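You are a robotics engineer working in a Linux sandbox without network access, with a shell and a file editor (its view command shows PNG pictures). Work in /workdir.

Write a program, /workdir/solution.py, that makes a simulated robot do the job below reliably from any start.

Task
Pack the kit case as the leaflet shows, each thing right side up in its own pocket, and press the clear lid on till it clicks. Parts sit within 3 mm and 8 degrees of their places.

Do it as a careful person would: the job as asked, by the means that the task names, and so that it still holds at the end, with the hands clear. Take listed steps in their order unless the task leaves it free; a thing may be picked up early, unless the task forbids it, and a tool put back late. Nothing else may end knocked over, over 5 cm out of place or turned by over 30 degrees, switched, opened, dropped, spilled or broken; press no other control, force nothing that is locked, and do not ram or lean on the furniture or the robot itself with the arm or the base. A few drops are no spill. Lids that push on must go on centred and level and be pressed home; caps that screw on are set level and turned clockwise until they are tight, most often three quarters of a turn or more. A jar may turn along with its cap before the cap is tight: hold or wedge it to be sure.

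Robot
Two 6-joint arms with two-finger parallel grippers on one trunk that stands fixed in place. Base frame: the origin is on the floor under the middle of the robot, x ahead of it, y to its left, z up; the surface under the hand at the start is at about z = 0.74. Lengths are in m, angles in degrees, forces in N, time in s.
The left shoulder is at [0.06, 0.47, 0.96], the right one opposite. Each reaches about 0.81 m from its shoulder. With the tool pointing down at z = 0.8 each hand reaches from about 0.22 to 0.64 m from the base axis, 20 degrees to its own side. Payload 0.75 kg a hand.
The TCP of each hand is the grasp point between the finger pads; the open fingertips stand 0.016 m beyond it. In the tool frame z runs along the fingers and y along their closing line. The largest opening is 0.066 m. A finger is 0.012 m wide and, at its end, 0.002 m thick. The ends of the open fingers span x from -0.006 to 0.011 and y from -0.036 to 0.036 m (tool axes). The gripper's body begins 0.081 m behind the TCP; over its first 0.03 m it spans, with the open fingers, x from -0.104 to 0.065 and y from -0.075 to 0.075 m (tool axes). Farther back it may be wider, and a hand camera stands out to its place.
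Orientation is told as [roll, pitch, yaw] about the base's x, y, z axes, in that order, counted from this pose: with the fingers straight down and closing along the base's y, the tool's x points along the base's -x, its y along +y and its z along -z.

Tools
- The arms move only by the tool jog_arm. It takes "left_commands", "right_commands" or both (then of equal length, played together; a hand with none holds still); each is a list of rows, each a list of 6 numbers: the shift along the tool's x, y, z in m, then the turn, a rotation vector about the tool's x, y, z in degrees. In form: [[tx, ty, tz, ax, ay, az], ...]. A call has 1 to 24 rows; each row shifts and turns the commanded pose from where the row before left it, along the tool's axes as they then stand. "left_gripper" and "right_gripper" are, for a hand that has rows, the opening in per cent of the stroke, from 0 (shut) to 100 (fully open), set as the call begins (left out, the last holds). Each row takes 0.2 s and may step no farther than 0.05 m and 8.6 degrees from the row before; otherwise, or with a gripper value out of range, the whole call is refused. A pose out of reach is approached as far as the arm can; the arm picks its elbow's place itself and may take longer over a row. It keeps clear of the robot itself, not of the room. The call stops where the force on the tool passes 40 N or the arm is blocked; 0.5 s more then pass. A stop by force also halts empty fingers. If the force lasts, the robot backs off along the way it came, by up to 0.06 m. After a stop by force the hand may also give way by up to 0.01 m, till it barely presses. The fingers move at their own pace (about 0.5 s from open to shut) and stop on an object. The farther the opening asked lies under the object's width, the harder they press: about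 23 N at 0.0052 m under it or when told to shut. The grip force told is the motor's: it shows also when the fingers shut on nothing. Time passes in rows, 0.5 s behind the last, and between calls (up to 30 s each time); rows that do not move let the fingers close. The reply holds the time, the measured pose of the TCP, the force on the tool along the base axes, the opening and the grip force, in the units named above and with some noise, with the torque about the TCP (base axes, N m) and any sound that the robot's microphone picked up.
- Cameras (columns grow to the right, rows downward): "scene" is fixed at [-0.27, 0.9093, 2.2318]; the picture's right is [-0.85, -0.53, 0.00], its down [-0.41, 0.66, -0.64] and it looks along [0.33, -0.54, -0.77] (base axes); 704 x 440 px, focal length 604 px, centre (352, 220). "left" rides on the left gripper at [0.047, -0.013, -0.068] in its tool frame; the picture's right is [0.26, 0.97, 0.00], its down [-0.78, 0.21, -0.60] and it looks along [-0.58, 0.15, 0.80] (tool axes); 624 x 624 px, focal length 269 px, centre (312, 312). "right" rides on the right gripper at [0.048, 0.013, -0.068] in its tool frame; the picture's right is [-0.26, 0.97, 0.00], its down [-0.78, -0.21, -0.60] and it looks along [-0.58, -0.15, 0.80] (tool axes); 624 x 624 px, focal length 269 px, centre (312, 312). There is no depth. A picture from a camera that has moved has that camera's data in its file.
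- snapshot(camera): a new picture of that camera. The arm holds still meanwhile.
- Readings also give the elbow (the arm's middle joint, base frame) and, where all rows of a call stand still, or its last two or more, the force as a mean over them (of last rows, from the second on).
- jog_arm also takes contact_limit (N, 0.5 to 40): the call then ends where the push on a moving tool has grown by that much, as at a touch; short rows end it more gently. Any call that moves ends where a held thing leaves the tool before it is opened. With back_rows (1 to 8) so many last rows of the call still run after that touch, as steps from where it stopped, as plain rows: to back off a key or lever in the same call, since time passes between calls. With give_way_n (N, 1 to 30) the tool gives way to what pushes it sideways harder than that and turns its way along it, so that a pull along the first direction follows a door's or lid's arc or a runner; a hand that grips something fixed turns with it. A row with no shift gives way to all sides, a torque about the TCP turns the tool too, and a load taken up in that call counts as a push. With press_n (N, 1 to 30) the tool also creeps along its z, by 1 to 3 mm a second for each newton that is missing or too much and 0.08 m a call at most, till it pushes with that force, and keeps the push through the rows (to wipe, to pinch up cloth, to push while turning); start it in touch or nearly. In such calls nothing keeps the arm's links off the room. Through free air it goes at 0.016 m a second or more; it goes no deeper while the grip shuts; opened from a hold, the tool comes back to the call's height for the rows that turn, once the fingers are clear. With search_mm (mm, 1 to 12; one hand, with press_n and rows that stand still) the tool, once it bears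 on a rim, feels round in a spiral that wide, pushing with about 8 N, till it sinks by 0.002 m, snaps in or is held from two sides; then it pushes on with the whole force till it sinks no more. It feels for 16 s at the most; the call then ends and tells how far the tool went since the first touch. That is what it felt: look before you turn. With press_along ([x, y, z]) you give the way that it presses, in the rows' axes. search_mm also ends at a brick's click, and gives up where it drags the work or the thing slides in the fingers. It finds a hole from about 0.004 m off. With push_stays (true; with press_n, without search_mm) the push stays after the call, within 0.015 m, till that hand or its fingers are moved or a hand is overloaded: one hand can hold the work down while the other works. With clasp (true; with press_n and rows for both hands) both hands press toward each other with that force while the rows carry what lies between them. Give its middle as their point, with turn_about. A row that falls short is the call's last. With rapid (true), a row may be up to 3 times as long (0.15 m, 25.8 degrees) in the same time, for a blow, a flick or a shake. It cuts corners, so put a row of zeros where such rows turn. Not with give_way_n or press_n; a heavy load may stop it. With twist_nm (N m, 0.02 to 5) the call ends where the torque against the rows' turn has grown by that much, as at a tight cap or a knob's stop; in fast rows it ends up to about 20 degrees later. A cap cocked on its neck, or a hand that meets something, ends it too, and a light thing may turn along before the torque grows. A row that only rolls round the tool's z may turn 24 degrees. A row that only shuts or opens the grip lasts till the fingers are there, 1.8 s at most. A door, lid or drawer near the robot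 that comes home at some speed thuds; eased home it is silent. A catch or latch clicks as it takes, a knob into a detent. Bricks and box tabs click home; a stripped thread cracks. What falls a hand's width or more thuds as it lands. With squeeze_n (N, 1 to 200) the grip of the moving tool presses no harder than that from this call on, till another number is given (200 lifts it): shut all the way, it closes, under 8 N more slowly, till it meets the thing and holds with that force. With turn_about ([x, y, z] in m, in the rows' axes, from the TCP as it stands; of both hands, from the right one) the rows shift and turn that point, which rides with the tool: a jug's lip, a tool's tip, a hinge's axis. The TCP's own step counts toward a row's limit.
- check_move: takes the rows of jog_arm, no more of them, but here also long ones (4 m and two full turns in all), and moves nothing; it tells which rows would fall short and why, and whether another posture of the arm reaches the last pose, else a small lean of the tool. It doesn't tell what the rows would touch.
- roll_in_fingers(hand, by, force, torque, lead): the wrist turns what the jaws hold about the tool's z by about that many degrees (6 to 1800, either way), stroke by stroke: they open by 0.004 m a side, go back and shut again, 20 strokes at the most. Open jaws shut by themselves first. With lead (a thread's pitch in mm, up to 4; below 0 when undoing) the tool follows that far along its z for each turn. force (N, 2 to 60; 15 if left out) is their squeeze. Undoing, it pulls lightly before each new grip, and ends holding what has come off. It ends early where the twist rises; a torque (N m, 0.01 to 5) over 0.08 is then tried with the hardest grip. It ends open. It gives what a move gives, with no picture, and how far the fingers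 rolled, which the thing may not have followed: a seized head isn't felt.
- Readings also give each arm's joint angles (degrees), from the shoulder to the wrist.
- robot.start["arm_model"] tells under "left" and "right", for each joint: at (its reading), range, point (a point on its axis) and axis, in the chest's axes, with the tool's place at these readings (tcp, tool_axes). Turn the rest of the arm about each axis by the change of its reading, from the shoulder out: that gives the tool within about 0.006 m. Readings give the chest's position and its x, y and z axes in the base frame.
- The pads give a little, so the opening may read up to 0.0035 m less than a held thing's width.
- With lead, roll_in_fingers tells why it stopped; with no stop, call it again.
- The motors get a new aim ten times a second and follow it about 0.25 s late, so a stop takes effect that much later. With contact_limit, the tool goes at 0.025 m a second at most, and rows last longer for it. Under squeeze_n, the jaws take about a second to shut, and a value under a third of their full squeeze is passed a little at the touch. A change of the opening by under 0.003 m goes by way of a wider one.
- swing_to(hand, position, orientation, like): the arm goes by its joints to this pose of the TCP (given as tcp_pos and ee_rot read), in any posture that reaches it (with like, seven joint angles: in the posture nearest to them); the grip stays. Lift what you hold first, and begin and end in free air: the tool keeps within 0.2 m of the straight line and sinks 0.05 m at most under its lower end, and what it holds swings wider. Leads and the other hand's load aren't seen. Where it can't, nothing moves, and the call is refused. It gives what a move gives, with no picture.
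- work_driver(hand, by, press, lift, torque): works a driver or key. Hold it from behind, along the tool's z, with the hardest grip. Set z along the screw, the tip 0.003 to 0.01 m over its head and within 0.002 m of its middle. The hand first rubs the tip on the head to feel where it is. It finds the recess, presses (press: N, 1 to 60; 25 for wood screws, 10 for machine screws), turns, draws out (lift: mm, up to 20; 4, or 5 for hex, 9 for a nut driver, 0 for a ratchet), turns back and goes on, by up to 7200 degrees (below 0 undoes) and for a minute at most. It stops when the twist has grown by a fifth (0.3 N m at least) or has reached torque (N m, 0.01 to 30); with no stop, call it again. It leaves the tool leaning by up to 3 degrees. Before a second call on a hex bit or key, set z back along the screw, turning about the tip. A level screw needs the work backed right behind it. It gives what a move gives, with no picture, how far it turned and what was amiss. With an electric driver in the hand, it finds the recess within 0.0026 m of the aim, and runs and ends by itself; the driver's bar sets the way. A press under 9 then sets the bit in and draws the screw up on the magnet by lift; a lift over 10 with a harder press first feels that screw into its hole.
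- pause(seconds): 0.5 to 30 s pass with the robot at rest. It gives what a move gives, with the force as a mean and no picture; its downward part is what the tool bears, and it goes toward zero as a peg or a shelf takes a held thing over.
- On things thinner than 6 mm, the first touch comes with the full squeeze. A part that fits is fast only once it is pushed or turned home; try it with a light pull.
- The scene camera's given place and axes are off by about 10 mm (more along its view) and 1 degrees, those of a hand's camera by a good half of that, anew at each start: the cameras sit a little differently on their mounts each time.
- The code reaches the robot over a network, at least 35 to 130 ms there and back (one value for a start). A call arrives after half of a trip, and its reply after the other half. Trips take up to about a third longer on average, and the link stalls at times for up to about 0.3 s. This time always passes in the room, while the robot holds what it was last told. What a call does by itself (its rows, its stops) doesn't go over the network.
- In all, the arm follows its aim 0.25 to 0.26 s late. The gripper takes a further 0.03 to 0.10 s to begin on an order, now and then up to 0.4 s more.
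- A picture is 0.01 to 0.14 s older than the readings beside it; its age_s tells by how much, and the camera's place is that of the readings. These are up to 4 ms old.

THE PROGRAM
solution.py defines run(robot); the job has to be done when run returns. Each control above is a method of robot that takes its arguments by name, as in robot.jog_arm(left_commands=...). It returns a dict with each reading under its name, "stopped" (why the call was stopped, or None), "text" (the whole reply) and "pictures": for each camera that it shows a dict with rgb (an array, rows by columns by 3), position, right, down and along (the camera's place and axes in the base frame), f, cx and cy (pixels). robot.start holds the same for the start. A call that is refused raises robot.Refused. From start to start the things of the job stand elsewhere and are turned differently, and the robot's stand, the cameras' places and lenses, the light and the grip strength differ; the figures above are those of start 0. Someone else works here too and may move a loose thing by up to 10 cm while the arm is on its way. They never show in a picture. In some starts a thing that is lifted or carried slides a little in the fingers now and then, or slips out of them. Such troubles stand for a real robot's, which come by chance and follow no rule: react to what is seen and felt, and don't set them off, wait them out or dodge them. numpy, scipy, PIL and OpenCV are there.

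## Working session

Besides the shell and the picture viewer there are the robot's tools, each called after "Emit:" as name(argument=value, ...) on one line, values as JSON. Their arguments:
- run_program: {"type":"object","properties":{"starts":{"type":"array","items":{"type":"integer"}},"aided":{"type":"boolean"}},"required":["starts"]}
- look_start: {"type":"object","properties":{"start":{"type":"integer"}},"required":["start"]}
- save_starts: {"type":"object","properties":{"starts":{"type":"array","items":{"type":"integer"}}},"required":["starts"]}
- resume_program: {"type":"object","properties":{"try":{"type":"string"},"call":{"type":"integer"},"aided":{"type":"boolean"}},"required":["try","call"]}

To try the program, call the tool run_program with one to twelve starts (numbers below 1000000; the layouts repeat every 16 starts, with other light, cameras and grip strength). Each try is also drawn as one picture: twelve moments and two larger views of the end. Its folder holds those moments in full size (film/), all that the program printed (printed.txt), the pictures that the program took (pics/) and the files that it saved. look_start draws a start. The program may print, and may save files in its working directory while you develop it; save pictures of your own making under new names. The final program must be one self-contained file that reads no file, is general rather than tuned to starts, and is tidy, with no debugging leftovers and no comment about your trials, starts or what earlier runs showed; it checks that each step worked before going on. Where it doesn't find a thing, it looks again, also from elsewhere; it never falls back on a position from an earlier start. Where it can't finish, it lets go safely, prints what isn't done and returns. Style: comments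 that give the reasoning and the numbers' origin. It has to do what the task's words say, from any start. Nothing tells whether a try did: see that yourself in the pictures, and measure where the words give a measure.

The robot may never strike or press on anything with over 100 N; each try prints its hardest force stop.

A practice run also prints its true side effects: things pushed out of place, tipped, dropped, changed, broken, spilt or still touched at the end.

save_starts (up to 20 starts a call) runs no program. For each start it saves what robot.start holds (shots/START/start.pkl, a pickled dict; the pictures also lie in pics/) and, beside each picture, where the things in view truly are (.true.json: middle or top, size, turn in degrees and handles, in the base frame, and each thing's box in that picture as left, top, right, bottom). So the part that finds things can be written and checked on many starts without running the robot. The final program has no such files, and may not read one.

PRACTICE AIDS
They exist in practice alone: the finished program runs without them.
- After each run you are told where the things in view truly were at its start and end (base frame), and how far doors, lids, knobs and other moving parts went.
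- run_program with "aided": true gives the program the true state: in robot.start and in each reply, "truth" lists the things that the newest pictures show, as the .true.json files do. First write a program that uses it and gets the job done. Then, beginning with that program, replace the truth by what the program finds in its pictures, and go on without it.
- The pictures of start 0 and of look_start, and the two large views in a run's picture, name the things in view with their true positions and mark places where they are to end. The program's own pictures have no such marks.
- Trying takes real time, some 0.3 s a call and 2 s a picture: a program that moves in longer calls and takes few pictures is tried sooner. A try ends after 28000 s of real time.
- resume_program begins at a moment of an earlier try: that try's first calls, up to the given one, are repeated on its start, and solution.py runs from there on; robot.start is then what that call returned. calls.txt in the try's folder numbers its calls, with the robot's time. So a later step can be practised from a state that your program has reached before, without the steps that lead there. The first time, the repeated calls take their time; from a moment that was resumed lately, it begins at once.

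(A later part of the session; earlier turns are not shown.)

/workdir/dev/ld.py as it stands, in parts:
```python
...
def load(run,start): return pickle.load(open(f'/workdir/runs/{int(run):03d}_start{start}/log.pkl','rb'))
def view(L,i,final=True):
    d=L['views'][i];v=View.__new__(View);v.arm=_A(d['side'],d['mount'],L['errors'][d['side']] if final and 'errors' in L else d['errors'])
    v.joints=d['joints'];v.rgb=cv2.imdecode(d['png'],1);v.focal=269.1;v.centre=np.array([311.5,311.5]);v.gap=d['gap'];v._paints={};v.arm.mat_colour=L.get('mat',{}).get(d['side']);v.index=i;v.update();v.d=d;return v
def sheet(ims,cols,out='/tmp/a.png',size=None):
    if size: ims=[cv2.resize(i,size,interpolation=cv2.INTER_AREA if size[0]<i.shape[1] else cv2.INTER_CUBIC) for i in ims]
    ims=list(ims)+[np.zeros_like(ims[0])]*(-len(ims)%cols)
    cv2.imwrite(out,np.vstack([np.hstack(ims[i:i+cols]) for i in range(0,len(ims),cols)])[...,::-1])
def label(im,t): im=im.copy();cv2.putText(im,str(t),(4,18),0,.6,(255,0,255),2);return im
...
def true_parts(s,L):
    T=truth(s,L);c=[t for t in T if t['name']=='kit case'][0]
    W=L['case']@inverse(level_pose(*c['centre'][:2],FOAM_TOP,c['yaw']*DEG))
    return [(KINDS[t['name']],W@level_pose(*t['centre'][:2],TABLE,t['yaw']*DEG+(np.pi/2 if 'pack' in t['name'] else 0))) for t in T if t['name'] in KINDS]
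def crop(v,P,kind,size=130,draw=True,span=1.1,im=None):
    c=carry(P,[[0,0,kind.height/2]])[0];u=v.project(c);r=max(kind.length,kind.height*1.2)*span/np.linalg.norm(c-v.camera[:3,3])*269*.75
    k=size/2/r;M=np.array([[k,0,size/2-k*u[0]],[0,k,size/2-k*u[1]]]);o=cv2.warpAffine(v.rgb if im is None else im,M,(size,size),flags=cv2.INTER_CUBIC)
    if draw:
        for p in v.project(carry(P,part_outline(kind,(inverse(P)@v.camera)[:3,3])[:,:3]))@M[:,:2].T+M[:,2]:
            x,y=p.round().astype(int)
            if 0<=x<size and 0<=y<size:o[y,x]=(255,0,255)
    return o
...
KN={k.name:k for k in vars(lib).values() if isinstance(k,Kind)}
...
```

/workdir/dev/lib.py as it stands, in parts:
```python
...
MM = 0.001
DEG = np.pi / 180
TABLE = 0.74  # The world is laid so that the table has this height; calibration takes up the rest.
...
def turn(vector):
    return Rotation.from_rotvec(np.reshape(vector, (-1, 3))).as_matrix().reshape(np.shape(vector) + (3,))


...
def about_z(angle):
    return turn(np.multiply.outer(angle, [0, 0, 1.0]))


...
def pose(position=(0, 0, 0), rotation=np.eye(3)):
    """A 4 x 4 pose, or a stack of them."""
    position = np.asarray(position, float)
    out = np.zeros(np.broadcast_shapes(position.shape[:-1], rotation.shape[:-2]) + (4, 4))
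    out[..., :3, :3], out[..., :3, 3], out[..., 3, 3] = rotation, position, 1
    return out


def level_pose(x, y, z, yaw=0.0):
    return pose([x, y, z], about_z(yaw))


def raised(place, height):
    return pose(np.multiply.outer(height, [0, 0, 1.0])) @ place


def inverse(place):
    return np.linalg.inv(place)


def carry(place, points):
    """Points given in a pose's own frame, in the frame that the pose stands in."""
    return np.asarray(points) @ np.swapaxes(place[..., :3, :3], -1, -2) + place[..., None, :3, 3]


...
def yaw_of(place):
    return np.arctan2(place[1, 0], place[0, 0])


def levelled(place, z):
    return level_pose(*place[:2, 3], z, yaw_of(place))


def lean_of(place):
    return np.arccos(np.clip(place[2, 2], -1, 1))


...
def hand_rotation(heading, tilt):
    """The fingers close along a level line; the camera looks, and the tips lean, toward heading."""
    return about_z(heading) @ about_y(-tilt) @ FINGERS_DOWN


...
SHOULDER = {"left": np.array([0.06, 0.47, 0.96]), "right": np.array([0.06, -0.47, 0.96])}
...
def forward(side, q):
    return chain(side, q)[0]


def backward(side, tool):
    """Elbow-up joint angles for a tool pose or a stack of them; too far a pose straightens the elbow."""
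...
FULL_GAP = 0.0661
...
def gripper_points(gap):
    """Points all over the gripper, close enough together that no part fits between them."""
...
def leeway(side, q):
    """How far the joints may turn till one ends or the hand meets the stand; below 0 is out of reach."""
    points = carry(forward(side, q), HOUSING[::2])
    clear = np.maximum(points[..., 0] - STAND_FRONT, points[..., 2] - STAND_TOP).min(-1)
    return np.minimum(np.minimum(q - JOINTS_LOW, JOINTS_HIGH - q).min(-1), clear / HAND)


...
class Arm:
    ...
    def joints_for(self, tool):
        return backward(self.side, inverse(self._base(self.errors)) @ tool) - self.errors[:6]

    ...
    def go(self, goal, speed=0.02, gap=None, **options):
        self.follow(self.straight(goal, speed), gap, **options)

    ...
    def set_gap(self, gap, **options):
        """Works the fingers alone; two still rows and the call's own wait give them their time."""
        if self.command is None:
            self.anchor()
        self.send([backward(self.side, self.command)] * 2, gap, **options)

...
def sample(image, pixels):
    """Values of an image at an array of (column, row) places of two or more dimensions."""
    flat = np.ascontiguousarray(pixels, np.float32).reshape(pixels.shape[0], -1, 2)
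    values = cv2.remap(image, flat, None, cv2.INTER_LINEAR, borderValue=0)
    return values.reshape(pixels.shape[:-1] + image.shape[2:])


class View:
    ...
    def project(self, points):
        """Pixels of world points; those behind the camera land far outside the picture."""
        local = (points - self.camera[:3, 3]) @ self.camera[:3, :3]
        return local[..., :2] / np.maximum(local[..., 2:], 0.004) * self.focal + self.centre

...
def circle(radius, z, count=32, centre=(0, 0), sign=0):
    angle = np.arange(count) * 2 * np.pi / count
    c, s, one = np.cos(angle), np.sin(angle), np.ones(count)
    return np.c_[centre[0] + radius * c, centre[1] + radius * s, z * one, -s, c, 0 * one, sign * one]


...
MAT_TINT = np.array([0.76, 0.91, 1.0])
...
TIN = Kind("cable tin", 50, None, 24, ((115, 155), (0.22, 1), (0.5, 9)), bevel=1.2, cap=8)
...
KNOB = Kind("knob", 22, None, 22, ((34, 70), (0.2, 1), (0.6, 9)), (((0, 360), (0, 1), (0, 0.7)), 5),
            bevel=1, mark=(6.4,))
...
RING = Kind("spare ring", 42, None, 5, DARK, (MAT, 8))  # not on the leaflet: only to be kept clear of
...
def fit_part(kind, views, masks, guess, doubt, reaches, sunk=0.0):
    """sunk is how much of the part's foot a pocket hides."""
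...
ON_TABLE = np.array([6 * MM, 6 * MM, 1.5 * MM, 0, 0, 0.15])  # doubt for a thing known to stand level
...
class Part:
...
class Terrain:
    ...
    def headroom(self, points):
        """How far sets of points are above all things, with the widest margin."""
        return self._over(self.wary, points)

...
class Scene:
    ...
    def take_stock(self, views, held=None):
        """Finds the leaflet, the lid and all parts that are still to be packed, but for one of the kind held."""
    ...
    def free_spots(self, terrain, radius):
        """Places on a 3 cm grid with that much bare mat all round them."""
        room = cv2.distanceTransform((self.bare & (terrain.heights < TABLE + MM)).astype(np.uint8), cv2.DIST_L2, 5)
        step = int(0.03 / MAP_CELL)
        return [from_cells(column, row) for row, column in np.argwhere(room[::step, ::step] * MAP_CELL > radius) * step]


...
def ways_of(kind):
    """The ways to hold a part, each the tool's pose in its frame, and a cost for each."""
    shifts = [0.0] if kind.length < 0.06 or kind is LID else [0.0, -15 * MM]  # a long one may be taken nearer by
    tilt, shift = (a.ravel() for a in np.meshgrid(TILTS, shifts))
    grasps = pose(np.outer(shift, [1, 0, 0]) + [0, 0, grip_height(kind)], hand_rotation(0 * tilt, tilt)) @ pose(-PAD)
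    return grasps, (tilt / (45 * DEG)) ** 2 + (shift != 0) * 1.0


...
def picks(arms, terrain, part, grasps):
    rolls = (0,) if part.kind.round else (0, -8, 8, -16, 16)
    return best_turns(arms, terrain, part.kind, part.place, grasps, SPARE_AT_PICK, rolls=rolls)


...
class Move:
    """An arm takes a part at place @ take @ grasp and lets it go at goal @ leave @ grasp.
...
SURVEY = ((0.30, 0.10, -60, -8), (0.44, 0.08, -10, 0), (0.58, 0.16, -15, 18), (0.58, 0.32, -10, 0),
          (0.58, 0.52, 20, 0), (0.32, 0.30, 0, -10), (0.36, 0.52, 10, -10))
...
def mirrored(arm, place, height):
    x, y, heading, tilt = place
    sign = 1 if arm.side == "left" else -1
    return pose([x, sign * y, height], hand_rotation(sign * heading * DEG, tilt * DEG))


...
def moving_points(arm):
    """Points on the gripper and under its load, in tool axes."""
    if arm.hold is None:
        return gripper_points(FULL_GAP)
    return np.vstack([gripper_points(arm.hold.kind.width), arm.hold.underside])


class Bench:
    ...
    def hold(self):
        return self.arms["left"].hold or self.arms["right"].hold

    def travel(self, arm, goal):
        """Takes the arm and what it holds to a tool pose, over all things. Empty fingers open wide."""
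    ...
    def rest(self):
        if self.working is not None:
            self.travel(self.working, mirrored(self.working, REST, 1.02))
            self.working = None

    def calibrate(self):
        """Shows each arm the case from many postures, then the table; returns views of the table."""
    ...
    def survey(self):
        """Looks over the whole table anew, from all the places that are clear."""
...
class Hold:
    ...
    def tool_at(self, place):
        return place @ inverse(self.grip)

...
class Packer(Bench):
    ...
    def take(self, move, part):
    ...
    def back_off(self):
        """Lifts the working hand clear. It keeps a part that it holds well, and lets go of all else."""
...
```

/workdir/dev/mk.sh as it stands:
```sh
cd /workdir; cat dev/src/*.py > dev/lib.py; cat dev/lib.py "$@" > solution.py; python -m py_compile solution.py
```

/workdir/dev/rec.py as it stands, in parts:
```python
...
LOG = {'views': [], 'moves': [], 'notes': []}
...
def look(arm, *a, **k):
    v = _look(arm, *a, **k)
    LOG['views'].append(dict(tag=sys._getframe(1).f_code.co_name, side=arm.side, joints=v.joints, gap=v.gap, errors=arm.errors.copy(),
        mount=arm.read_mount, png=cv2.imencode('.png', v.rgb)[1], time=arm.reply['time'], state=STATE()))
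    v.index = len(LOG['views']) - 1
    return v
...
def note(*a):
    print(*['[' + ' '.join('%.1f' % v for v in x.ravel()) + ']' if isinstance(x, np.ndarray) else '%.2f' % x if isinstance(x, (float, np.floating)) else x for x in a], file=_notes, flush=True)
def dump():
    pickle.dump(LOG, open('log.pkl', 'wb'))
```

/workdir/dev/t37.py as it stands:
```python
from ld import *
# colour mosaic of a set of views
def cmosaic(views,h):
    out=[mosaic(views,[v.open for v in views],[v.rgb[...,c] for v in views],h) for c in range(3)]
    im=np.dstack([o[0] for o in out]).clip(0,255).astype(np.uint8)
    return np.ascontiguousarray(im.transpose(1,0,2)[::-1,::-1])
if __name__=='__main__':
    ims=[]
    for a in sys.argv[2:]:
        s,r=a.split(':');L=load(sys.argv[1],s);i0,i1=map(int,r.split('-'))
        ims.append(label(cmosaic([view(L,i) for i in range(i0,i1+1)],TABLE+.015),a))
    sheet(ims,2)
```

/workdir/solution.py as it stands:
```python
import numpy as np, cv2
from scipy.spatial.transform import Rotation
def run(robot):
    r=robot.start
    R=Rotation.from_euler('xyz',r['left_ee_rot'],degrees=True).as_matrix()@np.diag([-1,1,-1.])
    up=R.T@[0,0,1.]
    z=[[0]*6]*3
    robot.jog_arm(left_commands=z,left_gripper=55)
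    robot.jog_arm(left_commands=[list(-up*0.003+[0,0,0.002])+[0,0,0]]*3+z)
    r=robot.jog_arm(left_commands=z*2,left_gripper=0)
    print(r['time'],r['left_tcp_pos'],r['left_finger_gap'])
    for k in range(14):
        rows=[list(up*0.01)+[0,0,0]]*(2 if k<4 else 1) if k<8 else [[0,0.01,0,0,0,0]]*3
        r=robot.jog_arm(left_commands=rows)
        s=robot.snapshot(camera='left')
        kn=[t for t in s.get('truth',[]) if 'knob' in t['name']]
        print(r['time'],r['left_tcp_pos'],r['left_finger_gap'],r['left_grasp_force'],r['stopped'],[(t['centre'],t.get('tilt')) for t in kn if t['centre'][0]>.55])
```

```bash
cd /workdir; cp -r dev/src dev/src_v3; cat > dev/e12.py <<'E'

def run(robot):
    global STATE
    snap, last = robot.snapshot, {}
    class R:
        def __getattr__(s, k): return getattr(robot, k)
        def snapshot(s, **k): r = snap(**k); last['truth'] = r.get('truth'); return r
    rng = np.random.default_rng(int(robot.start['left_tcp_pos'][2] * 1e4))
    try:
        p = Packer(R()); sc = p.scene
        def STATE():
            d = dict(case=sc.case.place, filled=[k.filled for k in sc.case.pockets], loose=[(k.kind.name, k.place) for k in sc.loose], lid=sc.lid and sc.lid.place, truth=last.get('truth'))
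            LOG['errors'] = {s: a.errors for s, a in p.arms.items()}; LOG['mat'] = {s: a.mat_colour for s, a in p.arms.items()}; LOG['leaflet'] = sc.leaflet
            return d
        sc.take_stock(p.calibrate()); LOG['case'] = sc.case.place
        arms = list(p.arms.values()); LOG['drops'] = []
        for part in [k for k in sc.loose if k.kind is not RING]:
          try:
            kind = part.kind
            terrain = sc.terrain([part]); grasps, wc = ways_of(kind)
            c, t = picks(arms, terrain, part, grasps)
            tilt = np.arcsin(grasps[:, 0, 2])
            c = c + 3 * np.abs(tilt - rng.choice([-.4, .5]))
            k, w = np.unravel_index(c.argmin(), c.shape)
            if not np.isfinite(c[k, w]): continue
            arm = arms[k]; p.take(Move(0, arm, grasps[w], t[k, w], None, None), part); hold = arm.hold
            terrain = sc.terrain()
            spots = sc.free_spots(terrain, 0.05)
            for _ in range(3000):
                spot = spots[rng.integers(len(spots))] if rng.random() < .9 else sc.case.place[:2, 3] + rng.uniform(-.07, .07, 2)
                rot = about_z(rng.uniform(-3.2, 3.2)) @ turn([rng.uniform(-.9, .9), rng.choice([-1, 1]) * rng.uniform(.5, 1.2) * (kind.length < .06), 0])
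                place = pose([*spot, TABLE + 0.075], rot) @ pose([0, 0, -kind.height / 2]) @ levelled(inverse(np.eye(4)), 0)
                tool = hold.tool_at(place)
                if lean_of(place) > .7 and leeway(arm.side, arm.joints_for(tool)) > 5 * DEG and terrain.headroom(carry(tool, moving_points(arm))) > 0.004 and spot[0] > .3: break
            else:
                tool = raised(arm.tool, .06)
            p.travel(arm, tool); at = hold.place
            arm.set_gap(kind.width + 0.004); arm.hold = None; arm.go(raised(arm.tool, .03), gap=FULL_GAP)
            fake = Part(TIN, level_pose(*at[:2, 3], TABLE + .02)); sc.loose.append(fake)
            first = len(LOG['views']); n = 0
            base = np.arctan2(*(at[:2, 3] - SHOULDER[arm.side][:2])[::-1])
            for dh in (-60, 0, 60):
                tool = pose([*at[:2, 3], TABLE + 0.11], hand_rotation(base + dh * DEG, -5 * DEG)) @ pose([-0.02, 0, 0])
                if leeway(arm.side, arm.joints_for(tool)) > 0 and sc.terrain().headroom(carry(tool, moving_points(arm))) > 0:
                    p.travel(arm, tool); look(arm)
            LOG['drops'].append((kind.name, at, first, len(LOG['views'])))
            note(kind.name, at[:3, 3] / MM, lean_of(at) / DEG, [(t['centre'], t.get('tilt')) for t in last['truth'] if kind.name.split()[-1] in t['name'] and np.linalg.norm(t['centre'][:2] - at[:2, 3]) < .1])
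          except Trouble as e:
            note('TROUBLE', e); p.back_off()
            if p.hold: p.working.set_gap(FULL_GAP); p.working.hold = None
        LOG['survey'] = len(LOG['views'])
        p.survey(); p.rest()
    except Exception as e: note(traceback.format_exc()); print('exception', e)
    dump()
E
sh dev/mk.sh dev/rec.py dev/e12.py
```

```text
(no output)
```

Emit:
run_program(starts=[48,53,62], aided=true)

```text
start 48: the program ran to its end; ended at 607 s after 342 calls; force stops 0; side effects: none; picture: runs/025_start48/film.png
truly, at the start (base frame, m): kit case middle [0.418, -0.07, 0.751], turned -90.0 degrees; red switch box middle [0.285, -0.137, 0.751], turned 79.0 degrees; brown switch box middle [0.3, -0.511, 0.751], turned 139.0 degrees; blue switch box middle [0.258, -0.433, 0.751], turned -18.0 degrees; white controller pack middle [0.253, -0.218, 0.751], turned 99.0 degrees; white controller pack middle [0.248, -0.315, 0.751], turned 14.0 degrees; purple ball middle [0.453, 0.298, 0.757], turned 108.0 degrees; black ball seat middle [0.568, 0.12, 0.751], turned -10.0 degrees; cable tin middle [0.559, -0.037, 0.752], turned 7.0 degrees; tenting leg middle [0.356, -0.234, 0.757], turned -35.0 degrees; tenting leg middle [0.264, 0.192, 0.757], turned 30.0 degrees; tenting leg middle [0.377, 0.355, 0.757], turned 27.0 degrees; tenting leg middle [0.324, 0.31, 0.757], turned -21.0 degrees; brass knob middle [0.579, 0.031, 0.751], turned 140.0 degrees; brass knob middle [0.398, 0.263, 0.751], turned -60.0 degrees; screw vial middle [0.463, 0.148, 0.76], turned 14.0 degrees
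truly, at the end (base frame, m): kit case middle [0.418, -0.07, 0.751], turned -90.0 degrees; red switch box middle [0.382, 0.132, 0.75], turned -156.0 degrees; brown switch box middle [0.399, -0.117, 0.772], turned 57.0 degrees; blue switch box middle [0.334, -0.317, 0.75], turned -11.0 degrees; white controller pack middle [0.518, -0.58, 0.76], turned 76.0 degrees; white controller pack middle [0.569, -0.214, 0.753], turned 147.0 degrees; purple ball middle [0.581, 0.43, 0.754], turned -28.0 degrees; black ball seat middle [0.375, -0.024, 0.773], turned 121.0 degrees; cable tin middle [0.761, -0.35, 0.752], turned -165.0 degrees; tenting leg middle [0.34, -0.141, 0.77], turned -14.0 degrees; tenting leg middle [0.656, 0.259, 0.748], turned 79.0 degrees; tenting leg middle [0.424, -0.039, 0.77], turned -88.0 degrees; tenting leg middle [0.394, 0.415, 0.748], turned 152.0 degrees; brass knob middle [0.51, 0.315, 0.751], turned 3.0 degrees; brass knob middle [0.46, 0.297, 0.751], turned -68.0 degrees; screw vial middle [0.549, -0.102, 0.75], turned -9.0 degrees

start 53: the program ran to its end; ended at 610 s after 351 calls; force stops 0; side effects: none; picture: runs/025_start53/film.png
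truly, at the start (base frame, m): kit case middle [0.518, -0.197, 0.751], turned 179.0 degrees; red switch box middle [0.327, -0.309, 0.751], turned -85.0 degrees; brown switch box middle [0.401, -0.584, 0.751], turned 94.0 degrees; blue switch box middle [0.456, -0.38, 0.751], turned -98.0 degrees; white controller pack middle [0.397, -0.369, 0.751], turned -157.0 degrees; white controller pack middle [0.336, -0.415, 0.751], turned -104.0 degrees; purple ball middle [0.307, -0.191, 0.757], turned 10.0 degrees; black ball seat middle [0.537, 0.218, 0.751], turned -130.0 degrees; cable tin middle [0.336, 0.157, 0.752], turned 105.0 degrees; tenting leg middle [0.614, 0.046, 0.757], turned -4.0 degrees; tenting leg middle [0.336, -0.107, 0.757], turned -64.0 degrees; tenting leg middle [0.293, -0.142, 0.757], turned 132.0 degrees; tenting leg middle [0.581, 0.057, 0.757], turned -172.0 degrees; brass knob middle [0.489, 0.043, 0.751], turned -76.0 degrees; brass knob middle [0.556, -0.053, 0.751], turned -55.0 degrees; screw vial middle [0.472, -0.006, 0.76], turned -45.0 degrees
truly, at the end (base frame, m): kit case middle [0.518, -0.197, 0.751], turned 179.0 degrees; red switch box middle [0.454, 0.156, 0.75], turned -39.0 degrees; brown switch box middle [0.481, -0.609, 0.751], turned 101.0 degrees; blue switch box middle [0.471, -0.5, 0.751], turned 54.0 degrees; white controller pack middle [0.57, -0.209, 0.77], turned -153.0 degrees; white controller pack middle [0.354, -0.441, 0.76], turned -99.0 degrees; purple ball middle [0.458, -0.421, 0.757], turned 3.0 degrees; black ball seat middle [0.518, 0.297, 0.751], turned 51.0 degrees; cable tin middle [0.334, 0.303, 0.752], turned 27.0 degrees; tenting leg middle [0.516, 0.026, 0.748], turned 104.0 degrees; tenting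 leg middle [0.33, -0.307, 0.748], turned 10.0 degrees; tenting leg middle [0.572, -0.153, 0.77], turned 97.0 degrees; tenting leg middle [0.549, 0.233, 0.748], turned 10.0 degrees; brass knob middle [0.394, 0.079, 0.751], turned -128.0 degrees; brass knob middle [0.329, -0.559, 0.751], turned 13.0 degrees; screw vial middle [0.378, 0.109, 0.76], turned 62.0 degrees

start 62: the program ran to its end; ended at 626 s after 352 calls; force stops 0; side effects: kc tin on the floor; picture: runs/025_start62/film.png
truly, at the start (base frame, m): kit case middle [0.468, -0.02, 0.751], turned -90.0 degrees; red switch box middle [0.41, -0.245, 0.751], turned 93.0 degrees; brown switch box middle [0.4, -0.372, 0.751], turned -65.0 degrees; blue switch box middle [0.339, -0.206, 0.751], turned 7.0 degrees; white controller pack middle [0.292, -0.305, 0.751], turned 25.0 degrees; white controller pack middle [0.311, -0.468, 0.751], turned -22.0 degrees; purple ball middle [0.64, 0.057, 0.757], turned 5.0 degrees; black ball seat middle [0.378, 0.166, 0.751], turned 173.0 degrees; cable tin middle [0.641, 0.365, 0.752], turned -145.0 degrees; tenting leg middle [0.643, 0.286, 0.757], turned 111.0 degrees; tenting leg middle [0.369, 0.232, 0.757], turned -61.0 degrees; tenting leg middle [0.637, -0.012, 0.757], turned 42.0 degrees; tenting leg middle [0.464, 0.398, 0.757], turned 81.0 degrees; brass knob middle [0.445, 0.344, 0.751], turned -120.0 degrees; brass knob middle [0.39, 0.278, 0.751], turned -24.0 degrees; screw vial middle [0.32, -0.035, 0.76], turned 126.0 degrees
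truly, at the end (base frame, m): kit case middle [0.468, -0.02, 0.751], turned -90.0 degrees; red switch box middle [0.529, -0.613, 0.75], turned 172.0 degrees; brown switch box middle [0.444, -0.088, 0.773], turned -148.0 degrees; blue switch box middle [0.637, -0.555, 0.75], turned 4.0 degrees; white controller pack middle [0.475, -0.031, 0.77], turned -174.0 degrees; white controller pack middle [0.473, 0.034, 0.77], turned -104.0 degrees; purple ball middle [0.51, 0.33, 0.757], turned 76.0 degrees; black ball seat middle [0.42, 0.023, 0.773], turned -96.0 degrees; tenting leg middle [0.44, -0.094, 0.793], turned -78.0 degrees; tenting leg middle [0.551, 0.217, 0.748], turned -8.0 degrees; tenting leg middle [0.426, -0.333, 0.748], turned -164.0 degrees; tenting leg middle [0.634, 0.093, 0.748], turned -3.0 degrees; brass knob middle [0.504, 0.361, 0.751], turned 155.0 degrees; brass knob middle [0.735, 0.409, 0.751], turned 82.0 degrees; screw vial middle [0.743, 0.341, 0.75], turned 9.0 degrees; lube pot middle [0.474, 0.221, 0.754], turned -28.0 degrees
```

```bash
cd /workdir; cat runs/025_start48/notes.txt | grep -v "^   " | cut -c1-200; cd dev; cat > t38.py <<'E'
from ld import *
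ims=[]
for s in sys.argv[2:]:
  L=load(sys.argv[1],s)
  for name,at,i0,i1 in L['drops']:
    for i in list(range(i0,i1))[:2]:
        v=view(L,i);T=[t for t in v.d['state']['truth'] if name.split()[-1] in t['name'] and (name.split()[0] in t['name'] or name=='knob')]
        c=at[:3,3].copy();c[2]=TABLE+.01
        if T:
            t=min(T,key=lambda t:np.linalg.norm(t['centre'][:2]-at[:2,3]))
            tc=[t for t in L['views'][0]['state']['truth'] if t['name']=='kit case'][0]
            c=np.array(t['centre'])+np.r_[L['case'][:2,3]-tc['centre'][:2],0]
        k=KN[name]
        ims.append(label(crop(v,pose(c-[0,0,k.height/2]),k,170,False,1.5),f"{t.get('tilt') if T else ''}"))
sheet(ims,10)
E
python t38.py 25 48 53
```

```text
calibration 8 1.34 1.03
calibration 16 1.63 1.15
calibration 24 2.90 1.11
red switch box [389.7 126.4 808.7] 50.54 []
blue switch box [335.0 -323.6 807.9] 43.90 [([0.334, -0.317, 0.75], 90)]
brown switch box [395.6 -111.1 809.8] 42.98 [([0.399, -0.117, 0.772], 90)]
controller pack [572.3 -229.6 805.6] 56.33 [([0.569, -0.214, 0.753], 90)]
controller pack [550.1 -570.5 810.1] 71.13 [([0.518, -0.58, 0.76], 90)]
cable tin [728.5 -360.3 803.4] 65.33 []
ball [468.1 322.1 810.3] 74.85 []
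ball seat [379.2 -9.8 817.6] 67.45 []
lube pot [320.2 179.5 803.2] 43.41 []
TROUBLE the knob is not where it was
knob [534.2 307.5 806.6] 49.85 [([0.51, 0.315, 0.751], 90), ([0.46, 0.297, 0.751], 0)]
screw vial [585.9 -33.1 801.8] 52.92 []
tenting leg [635.4 282.0 804.9] 54.05 []
tenting leg [449.2 -34.8 805.9] 58.52 []
tenting leg [345.1 -122.0 803.2] 43.47 [([0.34, -0.141, 0.77], 90)]
tenting leg [351.6 349.1 805.5] 54.26 [([0.394, 0.415, 0.748], 89)]
find_case 2225 0.81
```

View /tmp/a.png

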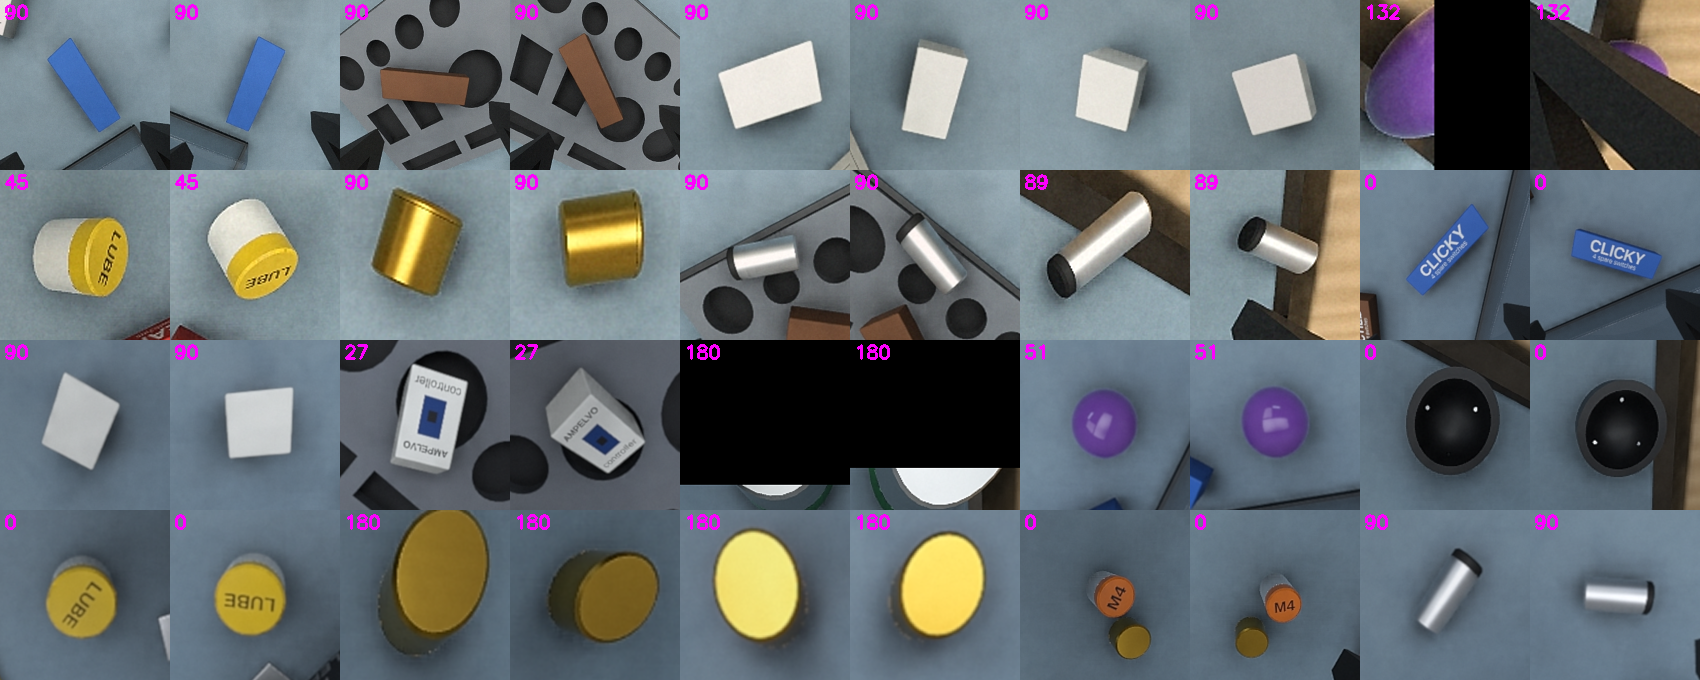

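```bash
cd /workdir/dev; cat > t39.py <<'E'
from ld import *
from t37 import cmosaic
L=load(22,49)
def hsv(v,X):
    b=cv2.GaussianBlur(v.rgb*(MAT_TINT/v.arm.mat_colour).astype(np.float32),(3,3),.6);h=cv2.cvtColor(b,cv2.COLOR_RGB2HSV)
    return sample(h,v.project(X)[None])[0]
for k,P in true_parts(49,L):
    if k is KNOB:
        for i in (11,16,113,118):
            v=view(L,i);f=fit_part(k,[v],[v.open],P,ON_TABLE*[1,1,1,1,1,0],(7,5,3,2));Q=f.place
            print(i,round(f.share,2),np.percentile(hsv(v,carry(Q,circle(.0079,.022,24)[:,:3])),[10,50,90],axis=0).T.ravel(),np.percentile(hsv(v,carry(Q,circle(.0035,.022,24)[:,:3]))[:,2],[10,90]))
ims=[]
for s in (48,53,62):
    L=load(25,s);vs=[view(L,i) for i in range(L['survey'],len(L['views']))]
    ims.append(cmosaic(vs,TABLE+.02)[60:440,130:760])
sheet(ims,1,size=(1260,760))
E
python t39.py
```

```text
11 0.93 [169.23 200.32 207.79   0.04   0.05   0.06   1.39   1.41   1.43] [0.59 0.69]
16 0.97 [46.79 48.16 50.48  0.6   0.63  0.68  1.25  1.31  1.33] [0.32 0.67]
113 0.93 [79.4  85.47 98.87  0.04  0.06  0.08  1.35  1.36  1.36] [0.49 0.58]
118 0.96 [50.84 55.85 59.97  0.51  0.56  0.63  1.33  1.34  1.35] [0.35 0.72]
11 0.97 [ 0.    0.   65.31  0.    0.    0.34  0.    0.    1.39] [0. 0.]
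16 0.9 [68.68 73.46 81.24  0.08  0.13  0.2   1.38  1.38  1.39] [0.43 0.67]
113 0.97 [ 0.    0.   53.22  0.    0.    0.37  0.    0.    1.19] [0. 0.]
118 0.92 [ 71.48  81.44 129.16   0.03   0.09   0.16   1.38   1.39   1.39] [0.47 0.7 ]
```

View /tmp/a.png

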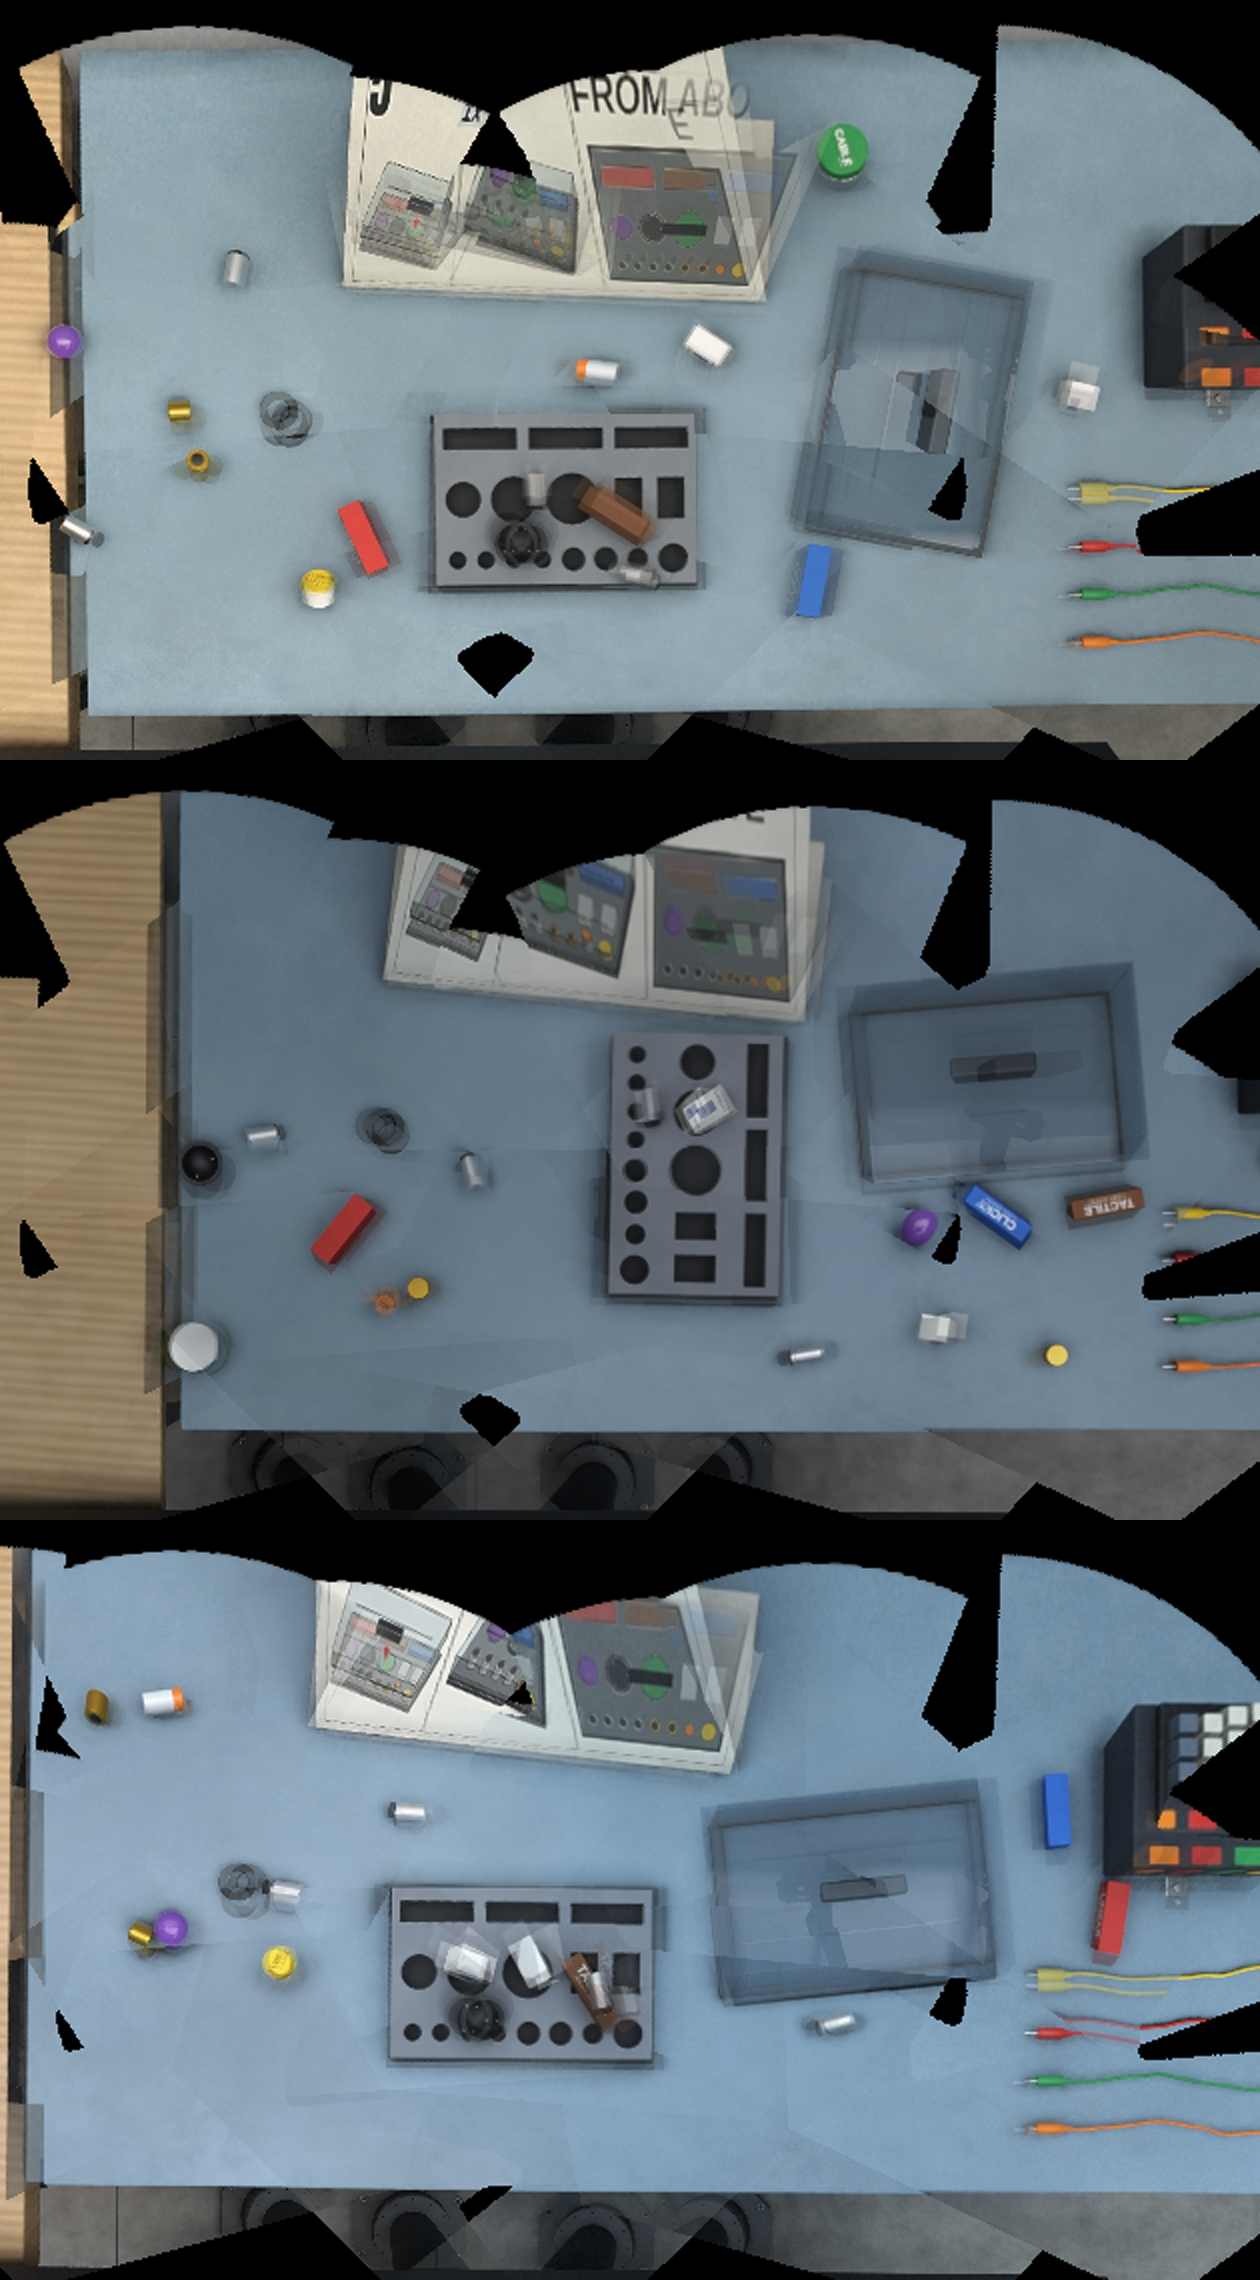

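```bash
cd /workdir/dev; cat > t40.py <<'E'
from ld import *
import os
for f in sorted(glob.glob('/workdir/runs/02[12]_start*')):
    L=pickle.load(open(f+'/log.pkl','rb'));print(f[-2:],L['leaflet'][:2,3],round(yaw_of(L['leaflet'])/DEG),end=' | ')
L=load(22,49);V={s:view(L,i,False) for s,i in (('left',11),('right',29))}
class A:pass
xs,ys=np.meshgrid(np.arange(.2,.75,.015),np.arange(-.74,.55,.015));X=np.c_[xs.ravel(),ys.ravel(),0*xs.ravel()+.765]
X=X[~((X[:,0]>.68)&(np.abs(X[:,1])<.2))&~((X[:,0]>.55)&(X[:,1]<-.66))]
M={s:cv2.erode(v.open,np.ones((31,31),np.uint8)) for s,v in V.items()}
def cover(p,h=.94):
    out=[]
    for s,v in V.items():
        T=mirrored(v.arm,p,h);q=backward(s,T)
        if leeway(s,q)<3*DEG or p[0]>.58: return None
        G=carry(T,gripper_points(FULL_GAP))
        if ((G[:,0]-.60-(G[:,2]-TABLE)*np.tan(29*DEG)>0)&(G[:,2]<1.02)&(np.abs(G[:,1])<.4)).any() or G[:,2].min()<.9: return None
        C=T@v.arm.read_mount;l=carry(inverse(C),X);px=l[:,:2]/np.maximum(l[:,2:],.004)*269+311.5
        r=np.linalg.norm(X[:,:2]-C[:2,3],axis=1)/(C[2,3]-X[:,2])
        out.append((sample(M[s],px[None])[0]>0)*np.clip((1.3-r)/.4,0,1))
    return out[0]+out[1]
def loss(c): return np.exp(-1.5*c).mean()+3*(c<.5).mean()
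P=[np.array(p,float) for p in SURVEY]
c=[cover(p) for p in P];print([x is None for x in c]);t=sum(x for x in c if x is not None);print('old',loss(t),(t<.5).mean(),(t<1.5).mean())
for n,seed in ((8,0),(8,1),(9,2)):
    rng=np.random.default_rng(seed)
    def rnd():
        while 1:
            p=np.array([rng.uniform(.2,.58),rng.uniform(0,.7),rng.uniform(-90,60),rng.uniform(-25,20)]);c=cover(p)
            if c is not None: return p,c
    P,C=map(list,zip(*[rnd() for _ in range(n)]));best=loss(sum(C))
    for it in range(9000):
        k=rng.integers(n)
        if rng.random()<.15:p,c=rnd()
        else:
            p=P[k]+rng.normal(size=4)*[.03,.03,12,5]*rng.choice([.3,1]);p=np.r_[p[:2].round(2),(p[2:]/5).round()*5];c=cover(p)
        if c is None or not -25<=p[3]<=20 or not -90<=p[2]<=60 or p[1]<0:continue
        l=loss(sum(C)-C[k]+c)
        if l<best+.002*rng.exponential()*(1-it/7000):best,P[k],C[k]=l,p,c
    t=sum(C);print(n,best,(t<.5).mean(),(t<1.5).mean(),[tuple(p.round(2).tolist()) for p in P])
E
time python t40.py
```

```text
48 [ 0.63 -0.05] -2 | 53 [ 0.69 -0.1 ] -6 | 62 [ 0.7  -0.03] -6 | 49 [0.63 0.07] 2 | 50 [ 0.71 -0.11] 8 | 51 [ 0.75 -0.02] 0 | 52 [ 0.64 -0.08] 2 | 54 [ 0.7  -0.04] 0 | 55 [ 0.67 -0.01] 0 | 56 [ 0.66 -0.01] -2 | 57 [0.64 0.04] 6 | 58 [ 0.66 -0.07] 0 | 60 [ 0.66 -0.05] -2 | 61 [0.7  0.01] -4 | 63 [ 0.64 -0.03] 0 | [False, False, False, False, False, False, False]
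old 0.38620756850917165 0.07342539575614684 0.388009430784776
8 0.03840730540819555 0.0 0.07713034691815426 [(0.51, 0.2, -90.0, -25.0), (0.44, 0.46, 15.0, -25.0), (0.38, 0.52, -20.0, -25.0), (0.56, 0.2, -70.0, 0.0), (0.54, 0.56, -10.0, -20.0), (0.38, 0.12, -15.0, -25.0), (0.52, 0.45, -15.0, -25.0), (0.4, 0.17, 20.0, -25.0)]
8 0.03639531780195056 0.0 0.06433142472212866 [(0.38, 0.56, 5.0, -25.0), (0.42, 0.33, -90.0, -25.0), (0.53, 0.58, -25.0, -25.0), (0.39, 0.48, -20.0, -25.0), (0.36, 0.06, -15.0, -20.0), (0.56, 0.27, -90.0, -25.0), (0.57, 0.23, -85.0, -5.0), (0.45, 0.15, 25.0, -25.0)]
9 0.025030741024233468 0.0 0.03401818794206803 [(0.35, 0.06, -35.0, -20.0), (0.39, 0.5, -35.0, -25.0), (0.34, 0.32, -30.0, -25.0), (0.57, 0.33, -75.0, -25.0), (0.58, 0.38, -70.0, -25.0), (0.58, 0.49, -60.0, -25.0), (0.36, 0.63, 5.0, -25.0), (0.54, 0.17, 55.0, -25.0), (0.39, 0.13, 0.0, -25.0)]
real	0m20.129s
user	0m18.374s
sys	0m0.934s
```

```bash
cd /workdir/dev; python - <<'E'
s=open('t40.py').read()
s=s.replace("np.arange(.2,.75,.015)","np.arange(.2,.8,.015)").replace("X=X[~((X[:,0]>.68)&(np.abs(X[:,1])<.2))&~((X[:,0]>.55)&(X[:,1]<-.66))]","X=X[~((X[:,0]>.55)&(X[:,1]<-.66))];W=np.where(X[:,0]>.7,.4,1.);X[X[:,0]>.7,2]=.75")
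s=s.replace("np.exp(-1.5*c).mean()+3*(c<.5).mean()","(W*np.exp(-1.5*c)).mean()+3*(W*(c<.5)).mean()")
s=s.replace("for f in sorted(glob","for f in [] and sorted(glob").replace("((8,0),(8,1),(9,2))","((8,0),(8,1),(8,2),(8,3),(8,4))").replace("range(9000)","range(14000)").replace("it/7000","it/11000")
s+='''
    import itertools
    Q=[backward('left',mirrored(V['left'].arm,p,.94)) for p in P];qr=backward('left',mirrored(V['left'].arm,REST,1.02));q0=backward('left',mirrored(V['left'].arm,FIRST_LOOKS[0],1.))
    D=np.array([[np.abs(a-b).max() for b in Q+[q0,qr]] for a in Q+[q0,qr]])
    o=min(itertools.permutations(range(n)),key=lambda o:sum(D[a,b] for a,b in zip((n,)+o,o+(n+1,))))
    worst=-1;low=9
    for a,b in zip(o,o[1:]):
        G=carry(forward('left',np.linspace(Q[a],Q[b],12)),gripper_points(FULL_GAP)).reshape(-1,3);low=min(low,G[:,2].min());G=G[(G[:,2]<1.02)&(np.abs(G[:,1])<.4)]
        if len(G):worst=max(worst,(G[:,0]-.6-(G[:,2]-TABLE)*np.tan(29*DEG)).max())
    print('   ',[tuple(P[k].round(2).tolist()) for k in o],round(worst,3),round(low,3),sum(D[a,b] for a,b in zip((n,)+o,o+(n+1,)))/DEG)
'''
open('t40.py','w').write(s)
E
python t40.py
```

```text
[False, False, False, False, False, False, False]
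old 0.39471502378613016 0.1165303738317757 0.4602803738317757
8 0.05510486911891997 0.007009345794392523 0.1451518691588785 [(0.38, 0.54, 10.0, -25.0), (0.58, 0.1, -55.0, 20.0), (0.56, 0.28, -65.0, -15.0), (0.58, 0.4, -55.0, -20.0), (0.43, 0.09, 30.0, -25.0), (0.38, 0.18, -15.0, -25.0), (0.54, 0.53, -10.0, -25.0), (0.39, 0.45, -20.0, -25.0)]
    [(0.58, 0.1, -55.0, 20.0), (0.56, 0.28, -65.0, -15.0), (0.58, 0.4, -55.0, -20.0), (0.54, 0.53, -10.0, -25.0), (0.38, 0.18, -15.0, -25.0), (0.43, 0.09, 30.0, -25.0), (0.38, 0.54, 10.0, -25.0), (0.39, 0.45, -20.0, -25.0)] -0.032 0.913 313.76004873082053
8 0.06345584475835633 0.01022196261682243 0.1530373831775701 [(0.51, 0.46, -15.0, -25.0), (0.34, 0.04, -15.0, -15.0), (0.58, 0.2, -45.0, 5.0), (0.55, 0.58, -25.0, -25.0), (0.38, 0.35, -15.0, -25.0), (0.53, 0.23, -55.0, -15.0), (0.55, 0.18, -75.0, -0.0), (0.37, 0.52, -10.0, -25.0)]
    [(0.58, 0.2, -45.0, 5.0), (0.53, 0.23, -55.0, -15.0), (0.55, 0.18, -75.0, -0.0), (0.55, 0.58, -25.0, -25.0), (0.51, 0.46, -15.0, -25.0), (0.34, 0.04, -15.0, -15.0), (0.38, 0.35, -15.0, -25.0), (0.37, 0.52, -10.0, -25.0)] -0.03 0.919 282.346383304574
8 0.05978555043926047 0.01022196261682243 0.15712616822429906 [(0.39, 0.45, -20.0, -25.0), (0.56, 0.24, -90.0, -15.0), (0.58, 0.16, 30.0, 20.0), (0.38, 0.12, -20.0, -25.0), (0.54, 0.57, -15.0, -25.0), (0.36, 0.56, -5.0, -25.0), (0.58, 0.35, -75.0, -25.0), (0.36, 0.08, -80.0, -25.0)]
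    [(0.36, 0.08, -80.0, -25.0), (0.56, 0.24, -90.0, -15.0), (0.58, 0.35, -75.0, -25.0), (0.54, 0.57, -15.0, -25.0), (0.38, 0.12, -20.0, -25.0), (0.58, 0.16, 30.0, 20.0), (0.39, 0.45, -20.0, -25.0), (0.36, 0.56, -5.0, -25.0)] -0.034 0.907 327.4581124847807
8 0.06515770011088232 0.008761682242990653 0.19947429906542055 [(0.4, 0.19, 10.0, -25.0), (0.37, 0.09, -25.0, -25.0), (0.58, 0.47, -65.0, -25.0), (0.58, 0.19, 25.0, 10.0), (0.39, 0.49, -30.0, -25.0), (0.58, 0.35, -85.0, -25.0), (0.39, 0.55, 25.0, -25.0), (0.57, 0.17, -85.0, 10.0)]
    [(0.37, 0.09, -25.0, -25.0), (0.58, 0.19, 25.0, 10.0), (0.4, 0.19, 10.0, -25.0), (0.39, 0.55, 25.0, -25.0), (0.57, 0.17, -85.0, 10.0), (0.58, 0.35, -85.0, -25.0), (0.58, 0.47, -65.0, -25.0), (0.39, 0.49, -30.0, -25.0)] -0.058 0.913 346.9554413994795
8 0.06022602914238507 0.008761682242990653 0.15186915887850466 [(0.41, 0.17, 25.0, -25.0), (0.53, 0.34, 0.0, -25.0), (0.58, 0.43, -75.0, -25.0), (0.32, 0.52, 60.0, -25.0), (0.35, 0.61, -0.0, -25.0), (0.37, 0.11, -10.0, -25.0), (0.56, 0.32, -70.0, -25.0), (0.58, 0.1, -55.0, 20.0)]
    [(0.37, 0.11, -10.0, -25.0), (0.41, 0.17, 25.0, -25.0), (0.53, 0.34, 0.0, -25.0), (0.58, 0.1, -55.0, 20.0), (0.56, 0.32, -70.0, -25.0), (0.58, 0.43, -75.0, -25.0), (0.35, 0.61, -0.0, -25.0), (0.32, 0.52, 60.0, -25.0)] -0.044 0.906 338.08017442369317
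```

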